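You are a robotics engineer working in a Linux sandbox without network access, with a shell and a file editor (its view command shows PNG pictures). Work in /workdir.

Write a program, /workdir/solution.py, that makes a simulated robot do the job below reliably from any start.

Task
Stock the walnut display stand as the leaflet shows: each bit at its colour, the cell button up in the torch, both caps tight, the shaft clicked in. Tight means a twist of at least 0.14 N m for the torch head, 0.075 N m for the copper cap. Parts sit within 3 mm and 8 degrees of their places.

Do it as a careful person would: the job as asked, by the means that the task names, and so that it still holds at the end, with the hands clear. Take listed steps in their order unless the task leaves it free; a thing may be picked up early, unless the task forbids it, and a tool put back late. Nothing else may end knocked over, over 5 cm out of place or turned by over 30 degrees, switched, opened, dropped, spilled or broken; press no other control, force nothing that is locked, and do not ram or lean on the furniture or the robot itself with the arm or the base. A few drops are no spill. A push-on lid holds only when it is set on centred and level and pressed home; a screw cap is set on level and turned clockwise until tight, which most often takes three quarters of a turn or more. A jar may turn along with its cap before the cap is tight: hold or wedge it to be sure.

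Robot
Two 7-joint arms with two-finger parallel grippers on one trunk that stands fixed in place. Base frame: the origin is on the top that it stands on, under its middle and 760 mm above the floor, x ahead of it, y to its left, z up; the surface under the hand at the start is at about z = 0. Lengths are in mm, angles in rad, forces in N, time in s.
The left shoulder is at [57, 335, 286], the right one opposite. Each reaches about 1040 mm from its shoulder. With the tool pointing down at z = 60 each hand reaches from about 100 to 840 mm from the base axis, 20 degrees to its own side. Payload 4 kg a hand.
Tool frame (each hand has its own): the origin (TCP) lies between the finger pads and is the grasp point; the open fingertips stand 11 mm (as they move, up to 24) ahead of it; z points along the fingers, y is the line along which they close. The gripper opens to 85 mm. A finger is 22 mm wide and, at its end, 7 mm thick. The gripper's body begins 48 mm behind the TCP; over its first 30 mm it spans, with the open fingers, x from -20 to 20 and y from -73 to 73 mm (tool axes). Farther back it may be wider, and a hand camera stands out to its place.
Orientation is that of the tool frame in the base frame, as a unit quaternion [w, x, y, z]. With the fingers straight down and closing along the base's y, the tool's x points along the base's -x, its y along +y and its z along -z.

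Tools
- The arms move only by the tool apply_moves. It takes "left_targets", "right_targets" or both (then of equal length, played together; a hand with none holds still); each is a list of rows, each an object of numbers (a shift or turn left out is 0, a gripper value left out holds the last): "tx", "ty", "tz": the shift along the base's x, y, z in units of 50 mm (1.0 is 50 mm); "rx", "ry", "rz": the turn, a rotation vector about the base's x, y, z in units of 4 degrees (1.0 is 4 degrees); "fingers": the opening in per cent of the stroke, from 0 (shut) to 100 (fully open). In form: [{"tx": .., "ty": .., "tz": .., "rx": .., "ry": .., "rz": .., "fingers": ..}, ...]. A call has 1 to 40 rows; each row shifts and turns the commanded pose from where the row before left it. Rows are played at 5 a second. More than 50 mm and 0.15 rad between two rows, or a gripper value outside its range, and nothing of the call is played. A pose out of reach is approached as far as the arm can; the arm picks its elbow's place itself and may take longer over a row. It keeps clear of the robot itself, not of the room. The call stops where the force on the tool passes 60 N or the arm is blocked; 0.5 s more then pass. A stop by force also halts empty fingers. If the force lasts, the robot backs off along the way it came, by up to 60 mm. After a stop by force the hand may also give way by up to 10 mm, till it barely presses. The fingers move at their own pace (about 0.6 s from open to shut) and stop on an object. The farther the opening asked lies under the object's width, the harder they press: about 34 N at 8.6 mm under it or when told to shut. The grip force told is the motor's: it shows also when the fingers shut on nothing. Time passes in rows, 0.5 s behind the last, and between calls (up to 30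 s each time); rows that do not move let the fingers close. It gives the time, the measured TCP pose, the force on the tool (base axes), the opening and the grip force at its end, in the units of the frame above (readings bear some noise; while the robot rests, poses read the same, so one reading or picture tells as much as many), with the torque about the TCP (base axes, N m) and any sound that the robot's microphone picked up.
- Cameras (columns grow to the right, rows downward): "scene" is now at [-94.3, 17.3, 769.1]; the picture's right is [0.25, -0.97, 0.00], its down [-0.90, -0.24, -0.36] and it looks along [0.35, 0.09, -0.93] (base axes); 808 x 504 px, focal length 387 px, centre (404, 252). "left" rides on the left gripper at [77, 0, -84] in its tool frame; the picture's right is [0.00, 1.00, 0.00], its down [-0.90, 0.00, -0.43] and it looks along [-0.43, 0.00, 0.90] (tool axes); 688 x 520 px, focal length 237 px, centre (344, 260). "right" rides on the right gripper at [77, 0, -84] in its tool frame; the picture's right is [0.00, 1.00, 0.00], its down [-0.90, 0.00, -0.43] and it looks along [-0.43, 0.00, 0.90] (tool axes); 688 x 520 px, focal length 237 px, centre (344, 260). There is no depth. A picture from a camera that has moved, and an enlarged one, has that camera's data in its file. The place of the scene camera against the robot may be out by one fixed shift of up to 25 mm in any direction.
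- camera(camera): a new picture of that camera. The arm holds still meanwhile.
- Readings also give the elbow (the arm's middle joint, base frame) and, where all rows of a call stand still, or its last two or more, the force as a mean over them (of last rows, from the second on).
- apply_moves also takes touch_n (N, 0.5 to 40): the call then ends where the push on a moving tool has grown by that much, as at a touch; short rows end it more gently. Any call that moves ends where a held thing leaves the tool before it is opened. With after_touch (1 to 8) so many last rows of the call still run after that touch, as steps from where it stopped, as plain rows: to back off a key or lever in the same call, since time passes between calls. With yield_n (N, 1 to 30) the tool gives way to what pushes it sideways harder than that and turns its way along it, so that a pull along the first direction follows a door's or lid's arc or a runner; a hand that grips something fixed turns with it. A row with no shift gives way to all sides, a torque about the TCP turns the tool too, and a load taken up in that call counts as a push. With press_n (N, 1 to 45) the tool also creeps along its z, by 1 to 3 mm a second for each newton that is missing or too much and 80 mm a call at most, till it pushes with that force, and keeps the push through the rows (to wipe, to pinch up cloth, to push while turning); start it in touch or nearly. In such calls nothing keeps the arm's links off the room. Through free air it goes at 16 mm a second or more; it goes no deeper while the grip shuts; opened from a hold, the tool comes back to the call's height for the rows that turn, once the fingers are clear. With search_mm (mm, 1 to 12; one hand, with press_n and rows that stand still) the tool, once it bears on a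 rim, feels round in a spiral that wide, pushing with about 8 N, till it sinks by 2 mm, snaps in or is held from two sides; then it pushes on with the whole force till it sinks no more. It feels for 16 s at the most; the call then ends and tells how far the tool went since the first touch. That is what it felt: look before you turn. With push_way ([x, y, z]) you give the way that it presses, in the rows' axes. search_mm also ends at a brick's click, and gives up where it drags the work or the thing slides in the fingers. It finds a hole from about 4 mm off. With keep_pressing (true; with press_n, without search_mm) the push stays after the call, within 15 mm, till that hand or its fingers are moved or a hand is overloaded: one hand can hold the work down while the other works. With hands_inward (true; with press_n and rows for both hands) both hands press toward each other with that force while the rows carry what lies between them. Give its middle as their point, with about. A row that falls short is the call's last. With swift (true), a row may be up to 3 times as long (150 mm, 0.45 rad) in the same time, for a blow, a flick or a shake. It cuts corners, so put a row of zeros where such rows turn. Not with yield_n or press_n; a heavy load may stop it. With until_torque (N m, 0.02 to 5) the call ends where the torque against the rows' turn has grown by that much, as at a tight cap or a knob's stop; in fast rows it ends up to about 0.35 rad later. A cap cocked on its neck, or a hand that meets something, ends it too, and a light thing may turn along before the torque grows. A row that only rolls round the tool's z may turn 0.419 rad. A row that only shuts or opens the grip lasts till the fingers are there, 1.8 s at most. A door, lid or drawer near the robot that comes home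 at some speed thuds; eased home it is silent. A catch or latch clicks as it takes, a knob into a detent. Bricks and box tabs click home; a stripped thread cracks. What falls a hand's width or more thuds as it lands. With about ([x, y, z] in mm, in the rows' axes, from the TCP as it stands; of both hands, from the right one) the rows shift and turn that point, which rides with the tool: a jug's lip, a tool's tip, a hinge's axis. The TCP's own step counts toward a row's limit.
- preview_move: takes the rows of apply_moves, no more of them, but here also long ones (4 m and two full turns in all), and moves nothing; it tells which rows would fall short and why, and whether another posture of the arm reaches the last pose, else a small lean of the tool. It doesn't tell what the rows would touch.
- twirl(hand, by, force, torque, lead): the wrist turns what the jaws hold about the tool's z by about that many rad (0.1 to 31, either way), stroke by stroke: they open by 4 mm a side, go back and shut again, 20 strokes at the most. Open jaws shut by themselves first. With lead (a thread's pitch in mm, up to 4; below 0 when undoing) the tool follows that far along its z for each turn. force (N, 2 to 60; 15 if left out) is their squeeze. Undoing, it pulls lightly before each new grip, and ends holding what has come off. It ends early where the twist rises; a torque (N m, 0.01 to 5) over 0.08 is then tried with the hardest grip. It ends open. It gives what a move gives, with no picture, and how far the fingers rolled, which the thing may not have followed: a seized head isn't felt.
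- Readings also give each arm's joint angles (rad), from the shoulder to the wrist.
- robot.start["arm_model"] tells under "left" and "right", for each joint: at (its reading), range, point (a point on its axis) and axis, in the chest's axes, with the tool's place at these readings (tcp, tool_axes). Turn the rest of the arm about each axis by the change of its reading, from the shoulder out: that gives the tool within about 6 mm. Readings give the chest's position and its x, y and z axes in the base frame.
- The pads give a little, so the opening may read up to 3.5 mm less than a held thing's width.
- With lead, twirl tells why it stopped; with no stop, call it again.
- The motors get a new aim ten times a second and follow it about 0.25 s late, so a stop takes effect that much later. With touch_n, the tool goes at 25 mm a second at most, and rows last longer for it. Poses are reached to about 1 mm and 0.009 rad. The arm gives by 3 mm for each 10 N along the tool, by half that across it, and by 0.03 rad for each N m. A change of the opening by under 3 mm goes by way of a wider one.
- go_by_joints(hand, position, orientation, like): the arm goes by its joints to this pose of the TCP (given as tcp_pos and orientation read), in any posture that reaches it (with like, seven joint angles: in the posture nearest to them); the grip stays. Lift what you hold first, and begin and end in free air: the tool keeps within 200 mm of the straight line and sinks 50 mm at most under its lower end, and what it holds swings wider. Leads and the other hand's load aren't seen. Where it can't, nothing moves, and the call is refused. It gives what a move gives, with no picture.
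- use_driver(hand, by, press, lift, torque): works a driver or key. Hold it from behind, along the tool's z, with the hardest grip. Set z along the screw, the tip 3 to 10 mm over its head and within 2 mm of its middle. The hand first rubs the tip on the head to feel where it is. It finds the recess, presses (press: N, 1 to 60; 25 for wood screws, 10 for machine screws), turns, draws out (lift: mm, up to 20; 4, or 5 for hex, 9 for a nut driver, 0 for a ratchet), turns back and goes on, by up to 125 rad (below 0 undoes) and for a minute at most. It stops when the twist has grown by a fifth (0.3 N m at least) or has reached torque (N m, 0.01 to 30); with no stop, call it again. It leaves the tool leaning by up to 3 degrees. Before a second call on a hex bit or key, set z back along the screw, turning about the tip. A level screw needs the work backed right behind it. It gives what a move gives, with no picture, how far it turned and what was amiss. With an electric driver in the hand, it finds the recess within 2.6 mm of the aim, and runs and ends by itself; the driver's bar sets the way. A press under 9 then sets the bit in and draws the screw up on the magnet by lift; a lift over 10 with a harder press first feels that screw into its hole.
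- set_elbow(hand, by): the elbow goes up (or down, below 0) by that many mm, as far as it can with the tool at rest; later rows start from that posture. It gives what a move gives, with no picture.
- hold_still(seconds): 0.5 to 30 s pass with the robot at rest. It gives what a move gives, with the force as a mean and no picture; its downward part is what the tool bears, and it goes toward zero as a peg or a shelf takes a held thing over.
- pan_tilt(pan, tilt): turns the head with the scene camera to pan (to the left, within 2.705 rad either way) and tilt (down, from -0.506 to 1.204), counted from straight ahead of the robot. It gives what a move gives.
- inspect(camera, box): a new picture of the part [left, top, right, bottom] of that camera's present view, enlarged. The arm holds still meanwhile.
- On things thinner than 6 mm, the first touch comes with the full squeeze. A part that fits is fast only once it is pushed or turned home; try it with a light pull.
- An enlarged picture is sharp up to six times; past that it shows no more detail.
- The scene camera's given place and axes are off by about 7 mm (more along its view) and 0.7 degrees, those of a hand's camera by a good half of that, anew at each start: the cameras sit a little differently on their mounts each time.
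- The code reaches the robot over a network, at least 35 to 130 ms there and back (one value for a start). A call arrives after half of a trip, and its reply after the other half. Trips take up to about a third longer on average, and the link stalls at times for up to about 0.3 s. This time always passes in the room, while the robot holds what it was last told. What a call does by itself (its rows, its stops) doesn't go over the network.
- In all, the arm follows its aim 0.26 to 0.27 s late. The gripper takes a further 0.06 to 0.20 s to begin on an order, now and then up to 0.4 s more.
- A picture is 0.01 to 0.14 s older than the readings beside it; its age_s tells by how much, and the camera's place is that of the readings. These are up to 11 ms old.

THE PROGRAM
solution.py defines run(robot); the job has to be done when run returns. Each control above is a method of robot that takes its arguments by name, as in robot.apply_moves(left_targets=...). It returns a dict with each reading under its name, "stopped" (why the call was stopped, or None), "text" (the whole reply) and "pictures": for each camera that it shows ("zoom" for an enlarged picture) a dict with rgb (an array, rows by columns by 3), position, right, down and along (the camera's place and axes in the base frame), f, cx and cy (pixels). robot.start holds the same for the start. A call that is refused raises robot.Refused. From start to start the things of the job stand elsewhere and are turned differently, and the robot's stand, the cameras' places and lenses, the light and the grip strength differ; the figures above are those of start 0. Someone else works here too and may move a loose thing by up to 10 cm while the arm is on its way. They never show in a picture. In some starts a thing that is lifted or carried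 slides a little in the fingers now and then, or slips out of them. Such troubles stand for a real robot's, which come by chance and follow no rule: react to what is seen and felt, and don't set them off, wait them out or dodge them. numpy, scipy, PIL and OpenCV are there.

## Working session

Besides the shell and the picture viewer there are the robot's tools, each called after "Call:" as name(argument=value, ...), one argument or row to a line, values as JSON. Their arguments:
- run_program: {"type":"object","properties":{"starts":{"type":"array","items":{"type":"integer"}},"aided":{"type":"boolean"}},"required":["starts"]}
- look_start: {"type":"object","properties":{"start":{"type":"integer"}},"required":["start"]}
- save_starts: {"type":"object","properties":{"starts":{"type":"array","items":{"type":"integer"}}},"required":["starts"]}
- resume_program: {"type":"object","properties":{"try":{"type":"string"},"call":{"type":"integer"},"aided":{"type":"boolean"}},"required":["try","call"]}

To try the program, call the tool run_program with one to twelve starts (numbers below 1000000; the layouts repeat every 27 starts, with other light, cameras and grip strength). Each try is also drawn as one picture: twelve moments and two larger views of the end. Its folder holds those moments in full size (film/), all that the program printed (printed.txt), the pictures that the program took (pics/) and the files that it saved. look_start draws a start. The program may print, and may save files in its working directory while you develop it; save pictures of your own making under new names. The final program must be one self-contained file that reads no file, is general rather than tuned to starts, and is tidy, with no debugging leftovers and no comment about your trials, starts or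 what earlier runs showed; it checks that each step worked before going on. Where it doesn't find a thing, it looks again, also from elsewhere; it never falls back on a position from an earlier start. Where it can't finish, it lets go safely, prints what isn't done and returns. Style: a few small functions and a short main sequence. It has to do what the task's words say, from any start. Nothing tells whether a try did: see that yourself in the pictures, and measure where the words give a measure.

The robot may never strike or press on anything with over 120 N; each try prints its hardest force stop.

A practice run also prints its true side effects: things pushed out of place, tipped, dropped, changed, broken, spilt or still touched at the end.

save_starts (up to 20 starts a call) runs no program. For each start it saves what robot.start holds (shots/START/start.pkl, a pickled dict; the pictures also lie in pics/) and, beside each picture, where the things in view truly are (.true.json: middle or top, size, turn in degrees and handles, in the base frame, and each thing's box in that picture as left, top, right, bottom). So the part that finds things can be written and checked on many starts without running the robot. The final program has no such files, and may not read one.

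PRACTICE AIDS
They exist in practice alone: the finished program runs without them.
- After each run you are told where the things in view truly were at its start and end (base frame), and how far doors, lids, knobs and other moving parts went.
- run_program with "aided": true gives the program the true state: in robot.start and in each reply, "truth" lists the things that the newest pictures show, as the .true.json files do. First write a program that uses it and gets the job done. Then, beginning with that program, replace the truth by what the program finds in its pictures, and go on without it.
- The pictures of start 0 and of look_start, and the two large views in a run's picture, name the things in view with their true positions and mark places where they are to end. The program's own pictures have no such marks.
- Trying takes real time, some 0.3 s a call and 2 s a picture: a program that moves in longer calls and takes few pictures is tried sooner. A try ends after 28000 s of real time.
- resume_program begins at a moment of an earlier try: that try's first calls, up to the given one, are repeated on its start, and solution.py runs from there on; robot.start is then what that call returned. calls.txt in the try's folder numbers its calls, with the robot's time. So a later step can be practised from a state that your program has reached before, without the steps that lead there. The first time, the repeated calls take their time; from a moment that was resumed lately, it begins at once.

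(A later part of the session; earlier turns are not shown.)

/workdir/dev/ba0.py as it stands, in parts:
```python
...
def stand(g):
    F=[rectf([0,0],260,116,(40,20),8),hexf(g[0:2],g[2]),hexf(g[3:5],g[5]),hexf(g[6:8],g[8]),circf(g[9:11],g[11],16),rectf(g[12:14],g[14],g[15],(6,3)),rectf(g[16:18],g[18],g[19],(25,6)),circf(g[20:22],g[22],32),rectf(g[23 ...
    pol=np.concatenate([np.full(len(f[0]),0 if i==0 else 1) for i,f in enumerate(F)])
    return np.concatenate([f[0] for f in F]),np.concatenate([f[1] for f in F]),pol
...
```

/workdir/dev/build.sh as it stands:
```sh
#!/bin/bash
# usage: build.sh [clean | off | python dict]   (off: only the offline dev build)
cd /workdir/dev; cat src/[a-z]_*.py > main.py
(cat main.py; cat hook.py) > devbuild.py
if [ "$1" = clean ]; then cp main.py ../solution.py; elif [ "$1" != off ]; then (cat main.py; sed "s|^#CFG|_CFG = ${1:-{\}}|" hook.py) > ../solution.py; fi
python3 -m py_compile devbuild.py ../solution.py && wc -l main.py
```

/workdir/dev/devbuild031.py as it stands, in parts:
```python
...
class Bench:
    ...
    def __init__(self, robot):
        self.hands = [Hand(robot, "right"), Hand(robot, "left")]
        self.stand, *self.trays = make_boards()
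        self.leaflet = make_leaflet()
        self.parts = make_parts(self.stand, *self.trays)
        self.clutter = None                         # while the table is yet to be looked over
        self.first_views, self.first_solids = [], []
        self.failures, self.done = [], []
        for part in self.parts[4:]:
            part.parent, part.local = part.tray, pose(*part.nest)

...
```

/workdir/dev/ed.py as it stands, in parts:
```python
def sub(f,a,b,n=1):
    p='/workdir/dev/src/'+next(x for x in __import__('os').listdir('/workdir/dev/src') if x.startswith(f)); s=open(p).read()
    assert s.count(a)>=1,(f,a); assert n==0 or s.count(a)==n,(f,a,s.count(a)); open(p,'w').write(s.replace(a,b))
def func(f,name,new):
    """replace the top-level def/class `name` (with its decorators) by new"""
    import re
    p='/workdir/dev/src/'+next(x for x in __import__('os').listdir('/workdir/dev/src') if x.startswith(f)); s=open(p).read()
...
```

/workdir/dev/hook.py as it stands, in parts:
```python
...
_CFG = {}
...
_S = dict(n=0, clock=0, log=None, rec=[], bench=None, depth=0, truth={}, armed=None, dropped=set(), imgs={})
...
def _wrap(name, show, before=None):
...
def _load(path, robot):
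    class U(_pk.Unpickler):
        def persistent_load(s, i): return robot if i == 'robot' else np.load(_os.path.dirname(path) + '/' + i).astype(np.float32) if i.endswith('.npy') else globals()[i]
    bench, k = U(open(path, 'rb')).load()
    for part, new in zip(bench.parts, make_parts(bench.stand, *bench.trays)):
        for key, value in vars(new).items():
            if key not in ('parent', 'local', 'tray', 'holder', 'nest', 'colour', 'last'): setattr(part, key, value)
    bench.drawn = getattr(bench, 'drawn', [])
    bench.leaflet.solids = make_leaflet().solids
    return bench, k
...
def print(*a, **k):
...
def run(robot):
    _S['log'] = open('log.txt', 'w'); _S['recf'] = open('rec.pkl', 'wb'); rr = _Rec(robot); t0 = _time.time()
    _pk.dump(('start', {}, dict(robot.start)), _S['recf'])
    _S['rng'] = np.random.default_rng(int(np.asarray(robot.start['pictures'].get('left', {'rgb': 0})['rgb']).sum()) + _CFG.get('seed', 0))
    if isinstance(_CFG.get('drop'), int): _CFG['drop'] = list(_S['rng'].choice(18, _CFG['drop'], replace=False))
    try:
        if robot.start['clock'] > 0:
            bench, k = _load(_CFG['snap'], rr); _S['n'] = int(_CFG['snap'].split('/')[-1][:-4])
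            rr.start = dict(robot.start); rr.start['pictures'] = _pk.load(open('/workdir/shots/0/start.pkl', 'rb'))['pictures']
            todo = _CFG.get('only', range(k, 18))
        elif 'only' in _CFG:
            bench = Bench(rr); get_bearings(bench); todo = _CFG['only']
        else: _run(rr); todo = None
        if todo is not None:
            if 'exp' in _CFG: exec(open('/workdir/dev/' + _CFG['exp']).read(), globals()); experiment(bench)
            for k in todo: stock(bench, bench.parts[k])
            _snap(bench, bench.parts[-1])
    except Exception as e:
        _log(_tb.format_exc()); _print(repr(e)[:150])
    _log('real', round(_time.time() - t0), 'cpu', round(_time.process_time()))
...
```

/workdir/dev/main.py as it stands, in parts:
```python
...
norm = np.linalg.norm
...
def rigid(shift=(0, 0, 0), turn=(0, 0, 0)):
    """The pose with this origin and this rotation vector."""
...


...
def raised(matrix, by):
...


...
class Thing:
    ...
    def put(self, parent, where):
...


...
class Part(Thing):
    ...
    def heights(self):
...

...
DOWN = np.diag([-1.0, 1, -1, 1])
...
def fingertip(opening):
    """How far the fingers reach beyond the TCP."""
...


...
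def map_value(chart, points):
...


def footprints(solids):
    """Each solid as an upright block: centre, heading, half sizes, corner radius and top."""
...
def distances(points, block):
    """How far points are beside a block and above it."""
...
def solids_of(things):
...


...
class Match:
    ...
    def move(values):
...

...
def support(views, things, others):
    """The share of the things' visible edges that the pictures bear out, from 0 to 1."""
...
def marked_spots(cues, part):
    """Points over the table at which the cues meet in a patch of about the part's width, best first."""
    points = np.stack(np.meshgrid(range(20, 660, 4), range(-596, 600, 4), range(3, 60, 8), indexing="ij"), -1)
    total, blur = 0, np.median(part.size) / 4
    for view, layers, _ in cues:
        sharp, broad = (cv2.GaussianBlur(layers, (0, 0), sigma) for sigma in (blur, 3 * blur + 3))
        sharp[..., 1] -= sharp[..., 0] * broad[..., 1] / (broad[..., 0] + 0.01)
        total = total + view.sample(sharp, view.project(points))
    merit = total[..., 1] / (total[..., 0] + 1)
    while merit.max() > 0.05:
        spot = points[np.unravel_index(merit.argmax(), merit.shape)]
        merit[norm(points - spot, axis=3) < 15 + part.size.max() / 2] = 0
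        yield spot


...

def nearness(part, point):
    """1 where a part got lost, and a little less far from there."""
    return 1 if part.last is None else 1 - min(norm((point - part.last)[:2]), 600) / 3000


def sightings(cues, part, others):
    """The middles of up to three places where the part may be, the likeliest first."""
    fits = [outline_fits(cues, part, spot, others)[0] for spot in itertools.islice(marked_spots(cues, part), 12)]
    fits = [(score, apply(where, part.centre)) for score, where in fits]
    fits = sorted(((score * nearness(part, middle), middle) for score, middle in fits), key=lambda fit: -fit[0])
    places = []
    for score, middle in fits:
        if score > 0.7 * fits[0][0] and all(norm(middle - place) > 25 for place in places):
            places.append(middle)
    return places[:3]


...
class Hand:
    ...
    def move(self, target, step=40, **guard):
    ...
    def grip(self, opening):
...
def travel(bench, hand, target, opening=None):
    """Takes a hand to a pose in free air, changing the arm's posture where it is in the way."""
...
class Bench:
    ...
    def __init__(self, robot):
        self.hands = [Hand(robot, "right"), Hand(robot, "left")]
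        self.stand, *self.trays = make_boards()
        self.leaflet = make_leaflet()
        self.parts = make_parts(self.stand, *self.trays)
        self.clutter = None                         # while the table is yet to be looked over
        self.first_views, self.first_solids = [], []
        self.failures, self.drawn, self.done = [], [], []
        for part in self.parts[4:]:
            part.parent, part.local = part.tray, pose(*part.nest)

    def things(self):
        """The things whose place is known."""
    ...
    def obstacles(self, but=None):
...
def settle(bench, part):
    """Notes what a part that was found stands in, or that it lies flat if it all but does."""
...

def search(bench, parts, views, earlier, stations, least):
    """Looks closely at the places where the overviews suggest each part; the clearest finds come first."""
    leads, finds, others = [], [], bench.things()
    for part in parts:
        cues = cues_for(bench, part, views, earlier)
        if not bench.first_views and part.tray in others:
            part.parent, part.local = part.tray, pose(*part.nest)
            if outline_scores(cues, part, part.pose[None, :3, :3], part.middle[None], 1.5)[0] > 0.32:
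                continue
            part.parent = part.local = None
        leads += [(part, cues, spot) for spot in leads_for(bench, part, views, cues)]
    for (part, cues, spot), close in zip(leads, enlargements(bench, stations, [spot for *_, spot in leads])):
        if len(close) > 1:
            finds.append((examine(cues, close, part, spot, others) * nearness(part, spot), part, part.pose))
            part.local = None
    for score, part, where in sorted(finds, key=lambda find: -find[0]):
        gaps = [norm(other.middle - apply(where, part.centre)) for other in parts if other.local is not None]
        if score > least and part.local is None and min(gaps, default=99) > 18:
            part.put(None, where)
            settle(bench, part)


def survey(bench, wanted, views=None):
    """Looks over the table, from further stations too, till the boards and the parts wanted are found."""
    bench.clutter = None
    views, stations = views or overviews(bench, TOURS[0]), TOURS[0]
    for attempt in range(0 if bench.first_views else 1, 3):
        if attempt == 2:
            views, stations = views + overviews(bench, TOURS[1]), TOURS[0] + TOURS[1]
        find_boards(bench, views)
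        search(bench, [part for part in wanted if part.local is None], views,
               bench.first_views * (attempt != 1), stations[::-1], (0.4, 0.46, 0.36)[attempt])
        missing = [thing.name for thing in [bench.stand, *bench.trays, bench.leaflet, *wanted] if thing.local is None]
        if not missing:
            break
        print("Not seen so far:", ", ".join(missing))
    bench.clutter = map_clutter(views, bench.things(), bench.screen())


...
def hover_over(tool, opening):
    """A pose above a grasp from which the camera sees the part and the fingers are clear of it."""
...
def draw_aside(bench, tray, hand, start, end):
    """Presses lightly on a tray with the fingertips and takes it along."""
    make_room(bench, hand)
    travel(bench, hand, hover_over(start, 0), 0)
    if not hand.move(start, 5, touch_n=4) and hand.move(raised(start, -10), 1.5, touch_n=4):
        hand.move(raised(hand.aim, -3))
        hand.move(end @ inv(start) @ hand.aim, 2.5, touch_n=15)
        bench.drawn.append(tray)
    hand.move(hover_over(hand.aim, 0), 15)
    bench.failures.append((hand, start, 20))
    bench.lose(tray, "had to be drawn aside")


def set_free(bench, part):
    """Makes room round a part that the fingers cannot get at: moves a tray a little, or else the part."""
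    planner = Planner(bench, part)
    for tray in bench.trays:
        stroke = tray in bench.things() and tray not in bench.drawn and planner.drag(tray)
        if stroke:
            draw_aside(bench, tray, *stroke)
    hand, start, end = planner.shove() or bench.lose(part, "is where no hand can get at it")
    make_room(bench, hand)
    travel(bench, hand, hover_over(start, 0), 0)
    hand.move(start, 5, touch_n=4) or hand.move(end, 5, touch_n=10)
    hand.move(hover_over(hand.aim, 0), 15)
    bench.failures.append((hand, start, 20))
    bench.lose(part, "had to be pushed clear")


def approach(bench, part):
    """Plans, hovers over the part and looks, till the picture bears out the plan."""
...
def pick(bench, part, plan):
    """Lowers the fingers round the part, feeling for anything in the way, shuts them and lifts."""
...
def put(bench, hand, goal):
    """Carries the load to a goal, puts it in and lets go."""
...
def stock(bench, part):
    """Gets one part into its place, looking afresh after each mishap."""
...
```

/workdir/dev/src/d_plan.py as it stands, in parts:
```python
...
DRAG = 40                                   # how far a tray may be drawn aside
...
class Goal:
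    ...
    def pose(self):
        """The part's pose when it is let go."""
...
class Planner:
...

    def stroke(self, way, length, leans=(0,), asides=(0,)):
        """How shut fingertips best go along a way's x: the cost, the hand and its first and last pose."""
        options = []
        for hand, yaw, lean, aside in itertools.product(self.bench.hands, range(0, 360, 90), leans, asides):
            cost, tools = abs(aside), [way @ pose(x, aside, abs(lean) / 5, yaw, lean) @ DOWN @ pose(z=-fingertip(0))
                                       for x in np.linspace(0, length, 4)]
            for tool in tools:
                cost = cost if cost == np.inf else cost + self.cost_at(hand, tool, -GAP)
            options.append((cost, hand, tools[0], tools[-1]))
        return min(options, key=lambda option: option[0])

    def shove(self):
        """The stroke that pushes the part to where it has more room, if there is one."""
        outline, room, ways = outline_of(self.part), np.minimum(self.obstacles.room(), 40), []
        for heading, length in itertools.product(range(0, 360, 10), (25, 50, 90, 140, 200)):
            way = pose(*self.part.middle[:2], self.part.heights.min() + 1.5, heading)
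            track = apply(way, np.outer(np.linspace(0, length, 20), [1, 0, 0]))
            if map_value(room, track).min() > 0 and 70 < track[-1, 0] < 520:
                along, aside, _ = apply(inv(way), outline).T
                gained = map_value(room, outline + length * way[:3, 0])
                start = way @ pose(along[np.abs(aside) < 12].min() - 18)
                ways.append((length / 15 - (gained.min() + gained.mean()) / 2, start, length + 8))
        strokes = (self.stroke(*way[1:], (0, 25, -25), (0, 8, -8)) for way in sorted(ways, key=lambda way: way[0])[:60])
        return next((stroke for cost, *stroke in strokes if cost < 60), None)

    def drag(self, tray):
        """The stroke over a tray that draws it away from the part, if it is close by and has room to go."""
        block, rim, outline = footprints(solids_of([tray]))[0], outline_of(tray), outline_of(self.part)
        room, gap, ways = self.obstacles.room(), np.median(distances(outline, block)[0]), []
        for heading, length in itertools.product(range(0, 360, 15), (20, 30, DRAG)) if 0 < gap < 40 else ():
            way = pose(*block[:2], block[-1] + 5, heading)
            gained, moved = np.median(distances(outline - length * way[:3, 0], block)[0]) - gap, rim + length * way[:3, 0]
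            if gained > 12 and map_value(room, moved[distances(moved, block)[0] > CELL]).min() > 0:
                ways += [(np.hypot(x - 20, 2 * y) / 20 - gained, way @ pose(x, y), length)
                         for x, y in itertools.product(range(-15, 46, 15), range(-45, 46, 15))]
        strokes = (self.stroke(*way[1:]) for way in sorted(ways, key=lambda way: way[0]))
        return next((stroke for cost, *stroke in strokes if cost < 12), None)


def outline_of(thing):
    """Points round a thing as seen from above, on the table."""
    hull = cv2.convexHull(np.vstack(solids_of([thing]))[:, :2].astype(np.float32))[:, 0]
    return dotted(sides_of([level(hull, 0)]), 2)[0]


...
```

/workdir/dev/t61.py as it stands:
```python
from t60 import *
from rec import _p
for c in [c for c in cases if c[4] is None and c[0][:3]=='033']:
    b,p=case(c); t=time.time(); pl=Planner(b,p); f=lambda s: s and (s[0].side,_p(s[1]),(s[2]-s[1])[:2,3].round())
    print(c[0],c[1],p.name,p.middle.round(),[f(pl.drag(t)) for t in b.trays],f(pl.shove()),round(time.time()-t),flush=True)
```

```bash
cd /workdir/dev; python3 - <<'E'
from ed import *
s=open('src/d_plan.py').read()
a=s.index('    def drag(self, tray):'); b=s.index('\n\ndef outline_of')
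s=s[:a]+'''    def drag(self, tray):
        """The stroke over a tray that draws it away from the part, if it is close by and has room to go."""
        block, rim, outline = footprints(solids_of([tray]))[0], outline_of(tray), outline_of(self.part)
        room, gap, ways = self.obstacles.room(), np.median(distances(outline, block)[0]), []
        for heading, length in itertools.product(range(0, 360, 15), (20, 30, DRAG)) if 0 < gap < 40 else ():
            way = pose(*block[:2], block[-1] + 5, heading)
            shift, home = length * way[:3, 0], self.bench.homes.setdefault(tray, way[:3, 3])
            gained, fresh = np.median(distances(outline - shift, block)[0]) - gap, distances(rim + shift, block)[0] > 5
            if gained > 12 and norm(way[:3, 3] + shift - home) < DRAG + 1 and map_value(room, rim[fresh] + shift).all():
                ways += [(np.hypot(x - 20, 2 * y) / 20 - gained, way @ pose(x, y), length)
                         for x, y in itertools.product(range(-15, 46, 15), range(-45, 46, 15))]
        strokes = (self.stroke(*way[1:]) for way in sorted(ways, key=lambda way: way[0]))
        return next((stroke for cost, *stroke in strokes if cost < 30), None)
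'''+s[b:]
open('src/d_plan.py','w').write(s)
sub('e','self.failures, self.drawn, self.done = [], [], []','''self.failures, self.done = [], []
        self.homes = {}                             # where trays stood before they were drawn aside''')
sub('e','''        bench.drawn.append(tray)\n''','')
sub('e',''' and tray not in bench.drawn''','')
h=open('hook.py').read(); open('hook.py','w').write(h.replace("bench.drawn = getattr(bench, 'drawn', [])","bench.homes = getattr(bench, 'homes', {})"))
E
ls ../runs/033_start197/snap | grep pkl | sort -n | tr '\n' ' '; grep -n "FORCED" ../runs/033_start197/log.txt;  ./build.sh "{'snap':'/workdir/runs/033_start197/snap/399.pkl','only':[12],'maxbad':6}"; timeout 550 python3 t61.py | cut -c1-250 | grep 197
```

```text
38.pkl 56.pkl 73.pkl 91.pkl 107.pkl 119.pkl 163.pkl 198.pkl 233.pkl 245.pkl 300.pkl 316.pkl 332.pkl 356.pkl 372.pkl 388.pkl 399.pkl 437.pkl 470.pkl 495.pkl 523.pkl 553.pkl 578.pkl 603.pkl 628.pkl 656.pkl 684.pkl 709.pkl 742.pkl 758.pkl 774.pkl 790.pkl 142:[117  231.0] FORCED DROP
286:[243  652.7] FORCED DROP
485:[397  903.3] FORCED DROP
2174 main.py
033_start197 429 yellow bit [273. 192.   3.] [None, ('right', '(236.7,274.8,48.5 y135.0 t180.0)', array([-28.,  28.]))] None 5
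033_start197 470 yellow bit [252. 192.   4.] [None, ('right', '(236.6,275.9,48.5 y135.0 t180.0)', array([-28.,  28.]))] None 5
033_start197 578 yellow bit [234. 188.   3.] [None, ('right', '(236.7,275.7,48.5 y135.0 t180.0)', array([-28.,  28.]))] None 6
```

```bash
cd /workdir/dev; python3 - <<'E'
from ed import *
sub('d','def stroke(self, way, length, leans=(0,), asides=(0,)):','def stroke(self, way, length, asides=(0,)):')
sub('d','range(0, 360, 90), leans, asides):','range(0, 360, 90), (0, 25, -25), asides):')
sub('d','self.stroke(*way[1:], (0, 25, -25), (0, 8, -8))','self.stroke(*way[1:], (0, 8, -8))')
sub('d','''            cost, tools = abs(aside), [way @ pose(x, aside, abs(lean) / 5, yaw, lean) @ DOWN @ pose(z=-fingertip(0))
                                       for x in np.linspace(0, length, 4)]
''','''            tools = [way @ pose(x, aside, abs(lean) / 5, yaw, lean) @ DOWN @ pose(z=-fingertip(0))
                     for x in np.linspace(0, length, 4)]
            cost = abs(aside) + abs(lean) / 20
''')
E
./build.sh "{'snap':'/workdir/runs/033_start197/snap/399.pkl','only':[12],'maxbad':6}"; timeout 550 python3 t61.py | cut -c1-250 | grep 197
```

```text
2175 main.py
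033_start197 429 yellow bit [273. 192.   3.] [None, ('left', '(244.0,267.5,51.2 z>135 t155.0 r0)', array([-28.,  28.]))] None 4
033_start197 470 yellow bit [252. 192.   4.] [None, ('left', '(243.9,268.6,51.2 z>135 t155.0 r0)', array([-28.,  28.]))] None 4
033_start197 578 yellow bit [234. 188.   3.] [None, ('left', '(244.1,268.4,51.2 z>135 t155.0 r0)', array([-28.,  28.]))] None 4
```

Call:
resume_program(
  try="033_start197",
  call=399,
  aided=true,
)

```text
start 197: the program ran to its end; ended at 951 s after 68 calls; force stops 0; side effects: none; picture: runs/038_start197/film.png
truly, at the start (base frame, mm): walnut display stand middle [250.0, 46.0, 16.0], turned -95.0 degrees; torch barrel middle [329.0, -155.0, 41.0], turned -90.0 degrees; driver handle middle [352.0, 72.0, 39.0], turned 0.0 degrees; copper capsule middle [253.0, -290.0, 26.0], turned 71.0 degrees; pocket pen middle [315.0, -227.0, 65.0], turned -90.0 degrees; mini pry bar middle [335.0, -255.0, 55.0], turned -90.0 degrees; purple cell middle [371.0, -195.0, 33.0], turned 134.0 degrees; bit rail middle [195.0, 273.0, 27.0], turned -88.0 degrees; long red bit middle [236.0, 275.0, 30.0], turned -88.0 degrees; long orange bit middle [275.0, 234.0, 30.0], turned -88.0 degrees; long yellow bit middle [272.0, 318.0, 30.0], turned -88.0 degrees; long green bit middle [234.0, 317.0, 30.0], turned -88.0 degrees; long blue bit middle [274.0, 276.0, 30.0], turned -88.0 degrees; long white bit middle [237.0, 233.0, 30.0], turned -88.0 degrees; brass compass middle [217.0, -171.0, 28.0], turned -90.0 degrees; brass token middle [215.0, -242.0, 23.0], turned -90.0 degrees
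truly, at the end (base frame, mm): walnut display stand middle [250.0, 46.0, 16.0], turned -95.0 degrees; torch barrel middle [287.0, 145.0, 46.0], turned -95.0 degrees; driver handle middle [283.0, 94.0, 49.0], turned 85.0 degrees; copper capsule middle [278.0, 44.0, 36.0], turned 80.0 degrees; pocket pen middle [315.0, -227.0, 65.0], turned -90.0 degrees; mini pry bar middle [335.0, -255.0, 55.0], turned -90.0 degrees; purple cell middle [286.0, -119.0, 9.0], turned -89.0 degrees; bit rail middle [195.0, 273.0, 27.0], turned -88.0 degrees; long red bit middle [235.0, 156.0, 51.0], turned -94.0 degrees; long orange bit middle [234.0, 136.0, 46.0], turned 98.0 degrees; long yellow bit middle [230.0, 116.0, 51.0], turned -110.0 degrees; long green bit middle [235.0, 317.0, 30.0], turned -87.0 degrees; long blue bit middle [274.0, 276.0, 30.0], turned -89.0 degrees; long white bit middle [237.0, 233.0, 30.0], turned -87.0 degrees; brass compass middle [217.0, -171.0, 28.0], turned -90.0 degrees; brass token middle [215.0, -242.0, 23.0], turned -90.0 degrees
884s Not seen so far: yellow bit
```

```bash
cd /workdir/dev; cp bak/solution031.py ../solution.py; for s in 201 202 203; do echo == $s; grep "leads_for\|examine\|PRINT\|FORCED" ../runs/033_start$s/log.txt | tail -n +8 | sed 's/  */ /g; s/ [0-9.]*s$//' | cut -c1-150 | tail -n $([ $s = 201 ] && echo 32 || echo 15); done
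```

```text
== 201
[402 877.0] FORCED DROP
[404 879.8] PRINT orange bit: the orange bit slipped out of the fingers
[416 908.9] leads_for orange bit [[226, 244, 30], [654, 0, 20], [368, 486, 46], [639, -23, 45]]
[429 951.9] examine orange bit 0.36 sup 0.46 views 3 (225.2,244.0,5.1 y-22.9 t0.8) TRUE off [-0.44 0.05 0.1 ] tilt 0 yaw -84.0
[429 951.9] examine orange bit 0.33 sup 0.35 views 3 (374.5,469.7,56.7 z>109 t113.2 r83) TRUE off [141.16 247.41 16.84] tilt 0 yaw -84.0
[429 951.9] PRINT Not seen so far: orange bit
[429 951.9] leads_for orange bit [[226, 244, 30]]
[438 992.5] examine orange bit 0.41 sup 0.46 views 3 (225.6,244.0,4.6 y-83.8 t0.0) TRUE off [-0.4 0.02 -0.45] tilt 0 yaw -84.0
[438 992.5] PRINT Not seen so far: orange bit
[454 1040.3] leads_for orange bit [[226, 244, 30], [178, 122, 54]]
[478 1120.2] examine orange bit 0.45 sup 0.43 views 5 (225.8,243.9,5.2 y-88.5 t1.2) TRUE off [-0.67 0.07 0.21] tilt 0 yaw -84.0
[478 1120.2] examine orange bit 0.10 sup 0.21 views 5 (177.8,122.1,28.4 y-68.6 t1.3) TRUE off [ -48.45 -121.37 23.42] tilt 0 yaw -84.0
[567 1259.5] FORCED DROP
[569 1261.7] PRINT white bit: the white bit slipped out of the fingers
[582 1287.7] leads_for white bit [[188, 243, 30], [393, -509, 25], [374, 462, 27]]
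[596 1328.5] examine white bit 0.49 sup 0.53 views 2 (186.8,245.8,22.4 z>-110 t90.4 r-150) TRUE off [-0.65 0.29 0.21] tilt 90 yaw -20.0
[596 1328.5] examine white bit 0.38 sup 0.36 views 3 (383.7,-502.8,41.6 z>-21 t137.7 r179) TRUE off [ 220.43 -730.8 1.08] tilt 90 yaw -20.0
[596 1328.5] examine white bit 0.28 sup 0.30 views 3 (377.9,458.1,52.2 z>110 t95.7 r-158) TRUE off [190.34 259.43 27.73] tilt 90 yaw -20.0
[712 1517.0] PRINT white bit: the white bit is not where it was
[724 1537.7] leads_for white bit [[399, -511, 18], [420, -572, 62], [446, -359, 34]]
[739 1575.0] examine white bit 0.33 sup 0.34 views 3 (413.7,-513.6,5.3 z>170 t43.9 r-4) TRUE off [ 211.63 -549.41 -17.66] tilt 75 yaw -42.0
[739 1575.0] examine white bit 0.28 sup 0.33 views 3 (383.5,-568.1,4.0 z>80 t88.8 r-117) TRUE off [ 202.8 -582.49 -36.53] tilt 75 yaw -42.0
[739 1575.0] examine white bit 0.30 sup 0.40 views 3 (458.1,-367.1,21.4 z>87 t93.0 r142) TRUE off [ 274.31 -381.15 -20.91] tilt 75 yaw -42.0
[739 1575.0] PRINT Not seen so far: white bit
[739 1575.0] leads_for white bit [[554, -277, 25], [672, -439, 19], [213, -541, 25]]
[751 1602.1] examine white bit 0.30 sup 0.36 views 2 (551.0,-278.0,0.9 y-133.3 t0.6) TRUE off [ 366.17 -316.85 -15.15] tilt 75 yaw -42.0
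[751 1602.1] examine white bit 0.22 sup 0.25 views 3 (209.1,-565.7,12.1 z>97 t79.6 r-149) TRUE off [ 21.1 -580.32 -24.34] tilt 75 yaw -42.0
[751 1602.1] PRINT Not seen so far: white bit
[767 1650.0] leads_for white bit [[227, 156, 36], [619, -58, 55], [635, -33, 27]]
[787 1730.9] examine white bit 0.26 sup 0.32 views 5 (214.3,164.2,3.9 z>-9 t91.8 r27) TRUE off [ 53.93 121.2 -37.89] tilt 75 yaw -42.0
[787 1730.9] PRINT Not seen so far: white bit
[821 1787.1] PRINT Not done: white bit
== 202
[477 1021.2] examine white bit 0.35 sup 0.39 views 3 (444.4,-546.3,32.7 z>-30 t125.6 r-154) TRUE off [ 216.02 -559.48 -48.86] tilt 15 yaw -145.0
[477 1021.2] examine white bit 0.43 sup 0.51 views 3 (459.5,-417.1,6.0 z>90 t94.2 r-9) TRUE off [ 213.72 -395.13 -62.82] tilt 15 yaw -145.0
[477 1021.2] examine white bit 0.43 sup 0.51 views 3 (433.4,-573.8,31.1 z>-80 t124.1 r149) TRUE off [ 191.09 -597.18 -49.88] tilt 15 yaw -145.0
[477 1021.2] PRINT Not seen so far: white bit
[477 1021.2] leads_for white bit [[285, -604, 40], [585, -322, 24], [603, -315, 4]]
[487 1057.9] examine white bit 0.44 sup 0.38 views 2 (290.4,-593.2,62.8 z>-115 t153.1 r-94) TRUE off [ 39.61 -606.46 -26.51] tilt 15 yaw -145.0
[487 1057.9] examine white bit 0.40 sup 0.47 views 2 (584.6,-323.3,-1.3 y-97.6 t2.9) TRUE off [ 339.57 -325.51 -43.28] tilt 15 yaw -145.0
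[487 1057.9] examine white bit 0.39 sup 0.46 views 2 (586.2,-323.3,-1.7 y101.2 t1.8) TRUE off [ 340.12 -325.52 -43.76] tilt 15 yaw -145.0
[487 1057.9] PRINT Not seen so far: white bit
[503 1108.6] leads_for white bit [[447, -577, 3], [582, -336, 25], [478, -566, 3]]
[526 1189.3] examine white bit 0.36 sup 0.37 views 5 (433.6,-590.8,5.9 z>60 t76.6 r93) TRUE off [ 199.7 -572.68 -55.28] tilt 15 yaw -145.0
[526 1189.3] examine white bit 0.41 sup 0.47 views 4 (582.8,-336.0,-0.2 y149.9 t1.3) TRUE off [ 336.71 -339.49 -42.17] tilt 15 yaw -145.0
[526 1189.3] examine white bit 0.33 sup 0.35 views 5 (455.0,-558.9,5.3 z>-20 t90.9 r158) TRUE off [ 232.56 -570.37 -62.13] tilt 15 yaw -145.0
[526 1189.3] PRINT Not seen so far: white bit
[560 1252.0] PRINT Not done: white bit
== 203
[393 1006.0] leads_for pry bar [[347, -278, 22], [364, -152, 29], [304, -486, 8]]
[410 1047.3] examine pry bar 0.39 sup 0.38 views 3 (347.6,-330.1,17.0 z>90 t90.1 r93) TRUE off [ -17.08 -128.13 -11.12] tilt 58 yaw 86.0
[410 1047.3] examine pry bar 0.52 sup 0.63 views 5 (323.7,-149.2,1.9 z>-4 t57.9 r-90) TRUE off [ 0.93 -0.06 0.43] tilt 58 yaw 86.0
[410 1047.3] examine pry bar 0.34 sup 0.33 views 3 (354.0,-476.6,29.0 z>-171 t99.8 r22) TRUE off [ -59.71 -331.98 -7.54] tilt 58 yaw 86.0
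[426 1089.9] PRINT pry bar: the pry bar slipped out of the fingers
[438 1113.9] leads_for pry bar [[347, -277, 22], [369, -133, 25]]
[452 1152.4] examine pry bar 0.46 sup 0.57 views 3 (348.9,-227.2,15.2 z>-91 t89.5 r-88) TRUE off [ -16.59 -140.16 -12.33] tilt 60 yaw 99.0
[452 1152.4] examine pry bar 0.49 sup 0.60 views 5 (323.2,-145.8,2.6 z>12 t59.9 r-95) TRUE off [ 0.56 0.03 -0.29] tilt 60 yaw 99.0
[549 1318.8] FORCED DROP
[551 1321.8] PRINT yellow bit: the yellow bit slipped out of the fingers
[563 1345.0] leads_for yellow bit [[267, 258, 30], [395, 460, 54], [453, -554, 19]]
[578 1389.0] examine yellow bit 0.41 sup 0.51 views 3 (267.0,257.7,6.2 y-99.9 t1.1) TRUE off [0.45 0.55 1.21] tilt 0 yaw -101.0
[578 1389.0] examine yellow bit 0.37 sup 0.37 views 3 (393.3,446.0,70.5 z>87 t141.6 r-72) TRUE off [127.16 204.45 20.94] tilt 0 yaw -101.0
[578 1389.0] examine yellow bit 0.31 sup 0.34 views 3 (472.0,-563.7,2.7 z>155 t49.6 r-156) TRUE off [ 187.67 -812.74 -11.06] tilt 0 yaw -101.0
[684 1548.2] PRINT The stand is stocked.
```

```bash
cd /workdir/runs; grep -H "slipped" 01[7]_*/printed.txt 02[0-9]_*/printed.txt 03[0-2]_*/printed.txt | sed 's|/printed.txt:| |; s/: the .*//' | awk '{$1=substr($1,1,3) "/" substr($1,10); print}' | tr '\n' ';' | cut -c1-2500
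```

```text
017/30 270s driver handle;017/37 154s driver handle;017/43 352s cell;017/49 814s compass;023/79 238s copper capsule;023/79 984s bit rail;024/102 968s copper capsule;024/105 760s bit rail;024/72 607s pry bar;024/72 888s bit rail;024/98 666s bit rail;026/139 267s copper cap;026/139 1337s token;026/146 885s green bit;026/154 890s compass;026/157 935s compass;028/139 240s copper cap;028/168 1037s token;031/192 compass;031/199 compass;031/206 copper capsule;031/210 pen;031/210 bit rail;
```

```bash
cd /workdir/dev; ls /tmp/*58* 2>/dev/null; (timeout 560 python3 t58.py 033_start{190,191,193,194,196,197} > /tmp/t58a.txt 2>&1 &); timeout 560 python3 t58.py 033_start{198,201,202,203,204,207} > /tmp/t58b.txt 2>&1; sleep 5; cat /tmp/t58a.txt /tmp/t58b.txt | awk '{n=NF; printf "%s %s/%s/%s d%s; ", $1,$(n-10),$(n-4),$(n-2),$n}' | sed 's/0\././g' | tr ';' '\n' | sort | tr '\n' ';' | cut -c1-4000
```

```text
 ; ? .26/.12/.04 d36; ? .28/.14/.15 d559; ? .28/.19/.21 d336; ? .28/.28/.27 d444; ? .38/.18/.11 d29; ? .39/.25/.09 d34; ? .43/.29/.01 d51; ? .46/.29/.09 d10; ? .46/.29/.19 d545; ? .49/.29/.01 d13; ? .49/.38/.06 d24; ? .49/.46/.07 d85; ? .53/.33/.07 d10; ? .61/.41/.15 d2; F .10/.23/.13 d129; F .16/.26/.18 d131; F .22/.18/.15 d583; F .26/.13/.14 d140; F .28/.21/.19 d625; F .28/.27/.23 d298; F .29/.10/.09 d198; F .29/.12/.16 d176; F .29/.13/.00 d-1; F .30/.09/.18 d363; F .30/.17/.16 d500; F .30/.20/.27 d482; F .30/.22/.23 d480; F .31/.17/.19 d834; F .32/.21/.18 d158; F .32/.29/.26 d96; F .32/.32/.32 d387; F .33/.13/.14 d597; F .33/.18/.00 d-1; F .33/.19/.19 d591; F .33/.20/.22 d286; F .33/.21/.25 d740; F .33/.25/.08 d178; F .34/.08/.11 d58; F .34/.19/.10 d469; F .34/.21/.19 d209; F .35/.15/.18 d575; F .35/.20/.04 d222; F .35/.22/.22 d866; F .35/.23/.23 d333; F .35/.25/.06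 d474; F .35/.25/.34 d544; F .36/.20/.21 d355; F .36/.23/.00 d-1; F .36/.24/.24 d581; F .36/.25/.29 d720; F .37/.19/.24 d238; F .37/.25/.00 d-1; F .38/.00/.00 d-1; F .38/.15/.19 d781; F .38/.22/.23 d319; F .39/.23/.23 d453; F .40/.27/.31 d583; F .40/.29/.28 d452; F .41/.19/.05 d207; F .41/.34/.00 d-1; F .43/.26/.23 d426; F .43/.27/.14 d162; F .43/.39/.36 d601; F .44/.33/.30 d581; F .46/.47/.15 d133; F .48/.22/.17 d870; F .49/.27/.36 d870; T .36/.33/.29 d1; T .39/.15/.03 d142; T .39/.36/.25 d0; T .41/.22/.21 d2; T .44/.25/.07 d21; T .45/.27/.19 d2; T .46/.20/.02 d52; T .46/.28/.10 d2; T .46/.34/.01 d41; T .47/.29/.11 d36; T .48/.48/.05 d11; T .49/.37/.11 d24; T .49/.38/.10 d80; T .50/.28/.08 d1; T .50/.33/.22 d0; T .50/.37/.01 d23; T .50/.40/.05 d37; T .51/.28/.07 d21; T .51/.34/.08 d78; T .51/.35/.04 d32; T .51/.36/.04 d52; T .51/.43/.04 d37; T .52/.46/.08 d129; T .53/.31/.08 d52; T .53/.34/.04 d145; T .53/.40/.04 d17; T .54/.20/.04 d10; T .55/.18/.06 d16; T .55/.35/.03 d60; T .55/.39/.05 d30; T .55/.51/.00 d-1; T .56/.34/.08 d56; T .56/.41/.07 d16; T .56/.43/.06 d104; T .56/.48/.08 d44; T .57/.36/.06 d21; T .57/.45/.06 d34; T .57/.47/.00 d-1; T .57/.48/.00 d-1; T .58/.07/.08 d0; T .58/.46/.06 d43; T .60/.48/.06 d64; T .62/.35/.00 d-1; T .63/.60/.00 d-1; T .64/.36/.00 d-1; T .68/.59/.00 d-1; T .74/.68/.00 d-1;T .47/.23/.16 d2;
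```

```bash
cd /workdir/dev; python3 - <<'E'
from ed import *
func('b','nearness','''
def nearness(part, points):
    """1 where a part got lost, and a little less far from there."""
    return 1 if part.last is None else 1 - np.minimum(norm((points - part.last)[..., :2], axis=-1), 600) / 3000
''')
sub('b','merit = total[..., 1] / (total[..., 0] + 1)\n','merit = total[..., 1] / (total[..., 0] + 1) * nearness(part, points) ** 3\n')
sub('b','fits = sorted(((score * nearness(part, middle), middle)','fits = sorted(((score * nearness(part, middle) ** 3, middle)')
sub('e','''def search(bench, parts,''','''def is_mistaken(bench, part, views):
    """Whether what was taken for a lost part is something else, which the first pictures show there too."""
    if part.parent or part.last is None or norm(part.middle - part.last) < 25:
        return False
    then, now = (support(some, [part], bench.things()) for some in (bench.first_views, views))
    return then > max(0.65 * now, 0.1)


def search(bench, parts,''')
sub('e','''            part.put(None, where)
            settle(bench, part)
''','''            part.put(None, where)
            settle(bench, part)
            if is_mistaken(bench, part, views):
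                part.local = None
''')
sub('e','(0.4, 0.46, 0.36)[attempt]','(0.36, 0.46, 0.36)[attempt]')
h=open('hook.py').read()
h=h.replace("_CFG['drop'] = list(_S['rng'].choice(18, _CFG['drop'], replace=False))","_CFG['drop'] = list(_S['rng'].choice(_CFG.get('among', 18), _CFG['drop'], replace=False))")
if 'is_mistaken' not in h: h+="_wrap('is_mistaken', lambda r, b, t, v: r and f'{t.name} VETO')\n"
open('hook.py','w').write(h)
E
cat > x_gap.py <<'E'
def drop_at(bench, part, point, along):
    """lets a part fall over a point"""
    plan = approach(bench, part); pick(bench, part, plan); hand = plan.hand
    target = rigid([*(point - part.middle)[:2], point[2] - part.heights.min()]) @ hand.aim
    travel(bench, hand, raised(target, 45)); hand.move(target, 5, touch_n=4)
    hand.load = None; hand.grip(hand.span + 10); hand.move(hover_over(hand.aim, hand.span), 15)
    part.last, part.parent, part.local = np.array(point), None, None
def experiment(bench):
    rng = _S['rng']
    for k in (0, 9): stock(bench, bench.parts[k])
    for k, tray in ((10, bench.trays[1]), (8, bench.trays[0]), (11, bench.trays[1])):
        a, b = outline_of(bench.stand), outline_of(tray)
        a = a[np.argmin(np.abs(a[:, 0] - bench.stand.pose[0, 3] + rng.uniform(0, 40)) * 3 + np.abs(a[:, 1] - tray.pose[1, 3]))]
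        b = b[np.argmin(norm(b - a, axis=1))]
        try:
            if bench.clutter is None: survey(bench, [bench.parts[k]])
            drop_at(bench, bench.parts[k], (a + b) / 2 + [0, 0, 45], None)
        except Mishap as m: print('exp', m)
        stock(bench, bench.parts[k])
E
./build.sh "{'only':[],'exp':'x_gap.py','maxbad':12}"
```

```text
2185 main.py
```

Call:
run_program(
  starts=[197,196,204,190],
  aided=true,
)

```text
start 197: the program ran to its end; ended at 642 s after 307 calls; force stops 0; side effects: none; picture: runs/039_start197/film.png
truly, at the start (base frame, mm): walnut display stand middle [250.0, 46.0, 16.0], turned -95.0 degrees; torch barrel middle [329.0, -155.0, 41.0], turned -90.0 degrees; driver handle middle [352.0, 72.0, 39.0], turned 0.0 degrees; copper capsule middle [253.0, -290.0, 26.0], turned 71.0 degrees; pocket pen middle [315.0, -227.0, 65.0], turned -90.0 degrees; mini pry bar middle [335.0, -255.0, 55.0], turned -90.0 degrees; purple cell middle [371.0, -195.0, 33.0], turned 134.0 degrees; bit rail middle [195.0, 273.0, 27.0], turned -88.0 degrees; long red bit middle [236.0, 275.0, 30.0], turned -88.0 degrees; long orange bit middle [275.0, 234.0, 30.0], turned -88.0 degrees; long yellow bit middle [272.0, 318.0, 30.0], turned -88.0 degrees; long green bit middle [234.0, 317.0, 30.0], turned -88.0 degrees; long blue bit middle [274.0, 276.0, 30.0], turned -88.0 degrees; long white bit middle [237.0, 233.0, 30.0], turned -88.0 degrees; brass compass middle [217.0, -171.0, 28.0], turned -90.0 degrees; brass token middle [215.0, -242.0, 23.0], turned -90.0 degrees
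truly, at the end (base frame, mm): walnut display stand middle [250.0, 46.0, 16.0], turned -95.0 degrees; torch barrel middle [286.0, 146.0, 46.0], turned -95.0 degrees; driver handle middle [352.0, 72.0, 39.0], turned 0.0 degrees; copper capsule middle [253.0, -290.0, 26.0], turned 71.0 degrees; pocket pen middle [315.0, -227.0, 65.0], turned -90.0 degrees; mini pry bar middle [270.0, -55.0, 60.0], turned 85.0 degrees; purple cell middle [371.0, -195.0, 33.0], turned 134.0 degrees; bit rail middle [229.0, 103.0, 34.0], turned -95.0 degrees; long red bit middle [236.0, 155.0, 54.0], turned 176.0 degrees; long orange bit middle [235.0, 134.0, 54.0], turned 144.0 degrees; long yellow bit middle [259.0, 352.0, 30.0], turned -93.0 degrees; long green bit middle [221.0, 353.0, 30.0], turned -93.0 degrees; long blue bit middle [257.0, 310.0, 30.0], turned -93.0 degrees; long white bit middle [217.0, 270.0, 30.0], turned -93.0 degrees; brass compass middle [217.0, -171.0, 28.0], turned -90.0 degrees; brass token middle [215.0, -242.0, 23.0], turned -90.0 degrees
302s red bit: the grey tray had to be drawn aside

start 196: the program ran to its end; ended at 560 s after 272 calls; force stops 0; side effects: none; picture: runs/039_start196/film.png
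truly, at the start (base frame, mm): walnut display stand middle [258.0, 1.0, 16.0], turned -88.0 degrees; torch barrel middle [329.0, -205.0, 41.0], turned -90.0 degrees; driver handle middle [418.0, 290.0, 39.0], turned 12.0 degrees; copper capsule middle [314.0, -339.0, 26.0], turned -142.0 degrees; pocket pen middle [315.0, -277.0, 65.0], turned -90.0 degrees; mini pry bar middle [335.0, -305.0, 55.0], turned -90.0 degrees; purple cell middle [459.0, -249.0, 33.0], turned 135.0 degrees; bit rail middle [185.0, 232.0, 27.0], turned -92.0 degrees; long red bit middle [225.0, 231.0, 30.0], turned -92.0 degrees; long orange bit middle [262.0, 187.0, 30.0], turned -92.0 degrees; long yellow bit middle [265.0, 271.0, 30.0], turned -92.0 degrees; long green bit middle [227.0, 273.0, 30.0], turned -92.0 degrees; long blue bit middle [263.0, 229.0, 30.0], turned -92.0 degrees; long white bit middle [224.0, 189.0, 30.0], turned -92.0 degrees; brass compass middle [217.0, -221.0, 28.0], turned -90.0 degrees; brass token middle [215.0, -292.0, 23.0], turned -90.0 degrees
truly, at the end (base frame, mm): walnut display stand middle [258.0, 1.0, 16.0], turned -88.0 degrees; torch barrel middle [281.0, 104.0, 46.0], turned -87.0 degrees; driver handle middle [418.0, 290.0, 39.0], turned 12.0 degrees; copper capsule middle [314.0, -339.0, 26.0], turned -142.0 degrees; pocket pen middle [315.0, -277.0, 65.0], turned -90.0 degrees; mini pry bar middle [291.0, -97.0, 60.0], turned 92.0 degrees; purple cell middle [459.0, -249.0, 33.0], turned 135.0 degrees; bit rail middle [229.0, 53.0, 34.0], turned -87.0 degrees; long red bit middle [229.0, 106.0, 54.0], turned -180.0 degrees; long orange bit middle [231.0, 85.0, 54.0], turned -87.0 degrees; long yellow bit middle [265.0, 271.0,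 30.0], turned -92.0 degrees; long green bit middle [227.0, 273.0, 30.0], turned -92.0 degrees; long blue bit middle [263.0, 229.0, 30.0], turned -92.0 degrees; long white bit middle [224.0, 189.0, 30.0], turned -92.0 degrees; brass compass middle [217.0, -221.0, 28.0], turned -90.0 degrees; brass token middle [215.0, -292.0, 23.0], turned -90.0 degrees

start 204: the program ran to its end; ended at 1335 s after 490 calls; force stops 0; side effects: none; picture: runs/039_start204/film.png
truly, at the start (base frame, mm): walnut display stand middle [270.0, -14.0, 16.0], turned -85.0 degrees; torch barrel middle [440.0, -267.0, 36.0], turned 65.0 degrees; driver handle middle [423.0, 253.0, 39.0], turned -43.0 degrees; copper capsule middle [193.0, -340.0, 26.0], turned 93.0 degrees; pocket pen middle [315.0, -277.0, 65.0], turned -90.0 degrees; mini pry bar middle [335.0, -305.0, 55.0], turned -90.0 degrees; purple cell middle [331.0, -245.0, 38.0], turned -90.0 degrees; bit rail middle [188.0, 240.0, 27.0], turned -96.0 degrees; long red bit middle [229.0, 236.0, 30.0], turned -96.0 degrees; long orange bit middle [262.0, 190.0, 30.0], turned -96.0 degrees; long yellow bit middle [271.0, 274.0, 30.0], turned -96.0 degrees; long green bit middle [233.0, 278.0, 30.0], turned -96.0 degrees; long blue bit middle [266.0, 232.0, 30.0], turned -96.0 degrees; long white bit middle [224.0, 194.0, 30.0], turned -96.0 degrees; brass compass middle [217.0, -221.0, 28.0], turned -90.0 degrees; brass token middle [215.0, -292.0, 23.0], turned -90.0 degrees
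truly, at the end (base frame, mm): walnut display stand middle [270.0, -14.0, 16.0], turned -85.0 degrees; torch barrel middle [289.0, 90.0, 46.0], turned 95.0 degrees; driver handle middle [423.0, 253.0, 39.0], turned -43.0 degrees; copper capsule middle [193.0, -340.0, 26.0], turned 93.0 degrees; pocket pen middle [315.0, -277.0, 65.0], turned -90.0 degrees; purple cell middle [331.0, -245.0, 38.0], turned -90.0 degrees; bit rail middle [239.0, 37.0, 34.0], turned -85.0 degrees; long red bit middle [237.0, 89.0, 54.0], turned -128.0 degrees; long orange bit middle [238.0, 68.0, 54.0], turned 172.0 degrees; long yellow bit middle [260.0, 301.0, 30.0], turned -104.0 degrees; long green bit middle [224.0, 310.0, 30.0], turned -104.0 degrees; long blue bit middle [250.0, 261.0, 30.0], turned -104.0 degrees; long white bit middle [203.0, 229.0, 30.0], turned -104.0 degrees; brass compass middle [217.0, -221.0, 28.0], turned -90.0 degrees; brass token middle [215.0, -292.0, 23.0], turned -90.0 degrees; torch head middle [273.0, -209.0, 34.0], turned -90.0 degrees
646s orange bit: the grey tray had to be drawn aside
704s orange bit: the orange bit is where no hand can get at it
856s orange bit: the orange bit had to be pushed clear
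981s orange bit: the orange bit had to be pushed clear
1066s orange bit: the orange bit slipped out of the fingers
1172s orange bit: the orange bit was missed by the fingers

start 190: the program ran to its end; ended at 561 s after 269 calls; force stops 0; side effects: none; picture: runs/039_start190/film.png
truly, at the start (base frame, mm): walnut display stand middle [259.0, -15.0, 16.0], turned -87.0 degrees; torch barrel middle [513.0, -258.0, 36.0], turned 36.0 degrees; driver handle middle [470.0, 262.0, 39.0], turned -86.0 degrees; copper capsule middle [241.0, -339.0, 26.0], turned -19.0 degrees; pocket pen middle [315.0, -277.0, 65.0], turned -90.0 degrees; mini pry bar middle [335.0, -305.0, 55.0], turned -90.0 degrees; purple cell middle [331.0, -245.0, 38.0], turned -90.0 degrees; bit rail middle [192.0, 235.0, 27.0], turned -89.0 degrees; long red bit middle [233.0, 236.0, 30.0], turned -89.0 degrees; long orange bit middle [272.0, 194.0, 30.0], turned -89.0 degrees; long green bit middle [232.0, 278.0, 30.0], turned -89.0 degrees; long white bit middle [234.0, 194.0, 30.0], turned -89.0 degrees; brass token middle [215.0, -292.0, 23.0], turned -90.0 degrees; torch head middle [273.0, -209.0, 34.0], turned -90.0 degrees; extension shaft middle [315.0, 207.0, 36.0], turned -89.0 degrees; copper cap middle [269.0, -257.0, 28.0], turned -90.0 degrees
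truly, at the end (base frame, mm): walnut display stand middle [259.0, -15.0, 16.0], turned -87.0 degrees; torch barrel middle [282.0, 88.0, 46.0], turned -147.0 degrees; driver handle middle [470.0, 262.0, 39.0], turned -86.0 degrees; copper capsule middle [241.0, -339.0, 26.0], turned -19.0 degrees; pocket pen middle [315.0, -277.0, 65.0], turned -90.0 degrees; mini pry bar middle [291.0, -114.0, 60.0], turned 93.0 degrees; purple cell middle [331.0, -245.0, 38.0], turned -90.0 degrees; bit rail middle [229.0, 37.0, 34.0], turned -87.0 degrees; long red bit middle [229.0, 89.0, 54.0], turned -30.0 degrees; long orange bit middle [230.0, 68.0, 54.0], turned -88.0 degrees; long white bit middle [234.0, 194.0, 30.0], turned -89.0 degrees; brass compass middle [217.0, -221.0, 28.0], turned -90.0 degrees; brass token middle [215.0, -292.0, 23.0], turned -90.0 degrees; torch head middle [273.0, -209.0, 34.0], turned -90.0 degrees; extension shaft middle [315.0, 207.0, 36.0], turned -89.0 degrees; copper cap middle [269.0, -257.0, 28.0], turned -90.0 degrees
```

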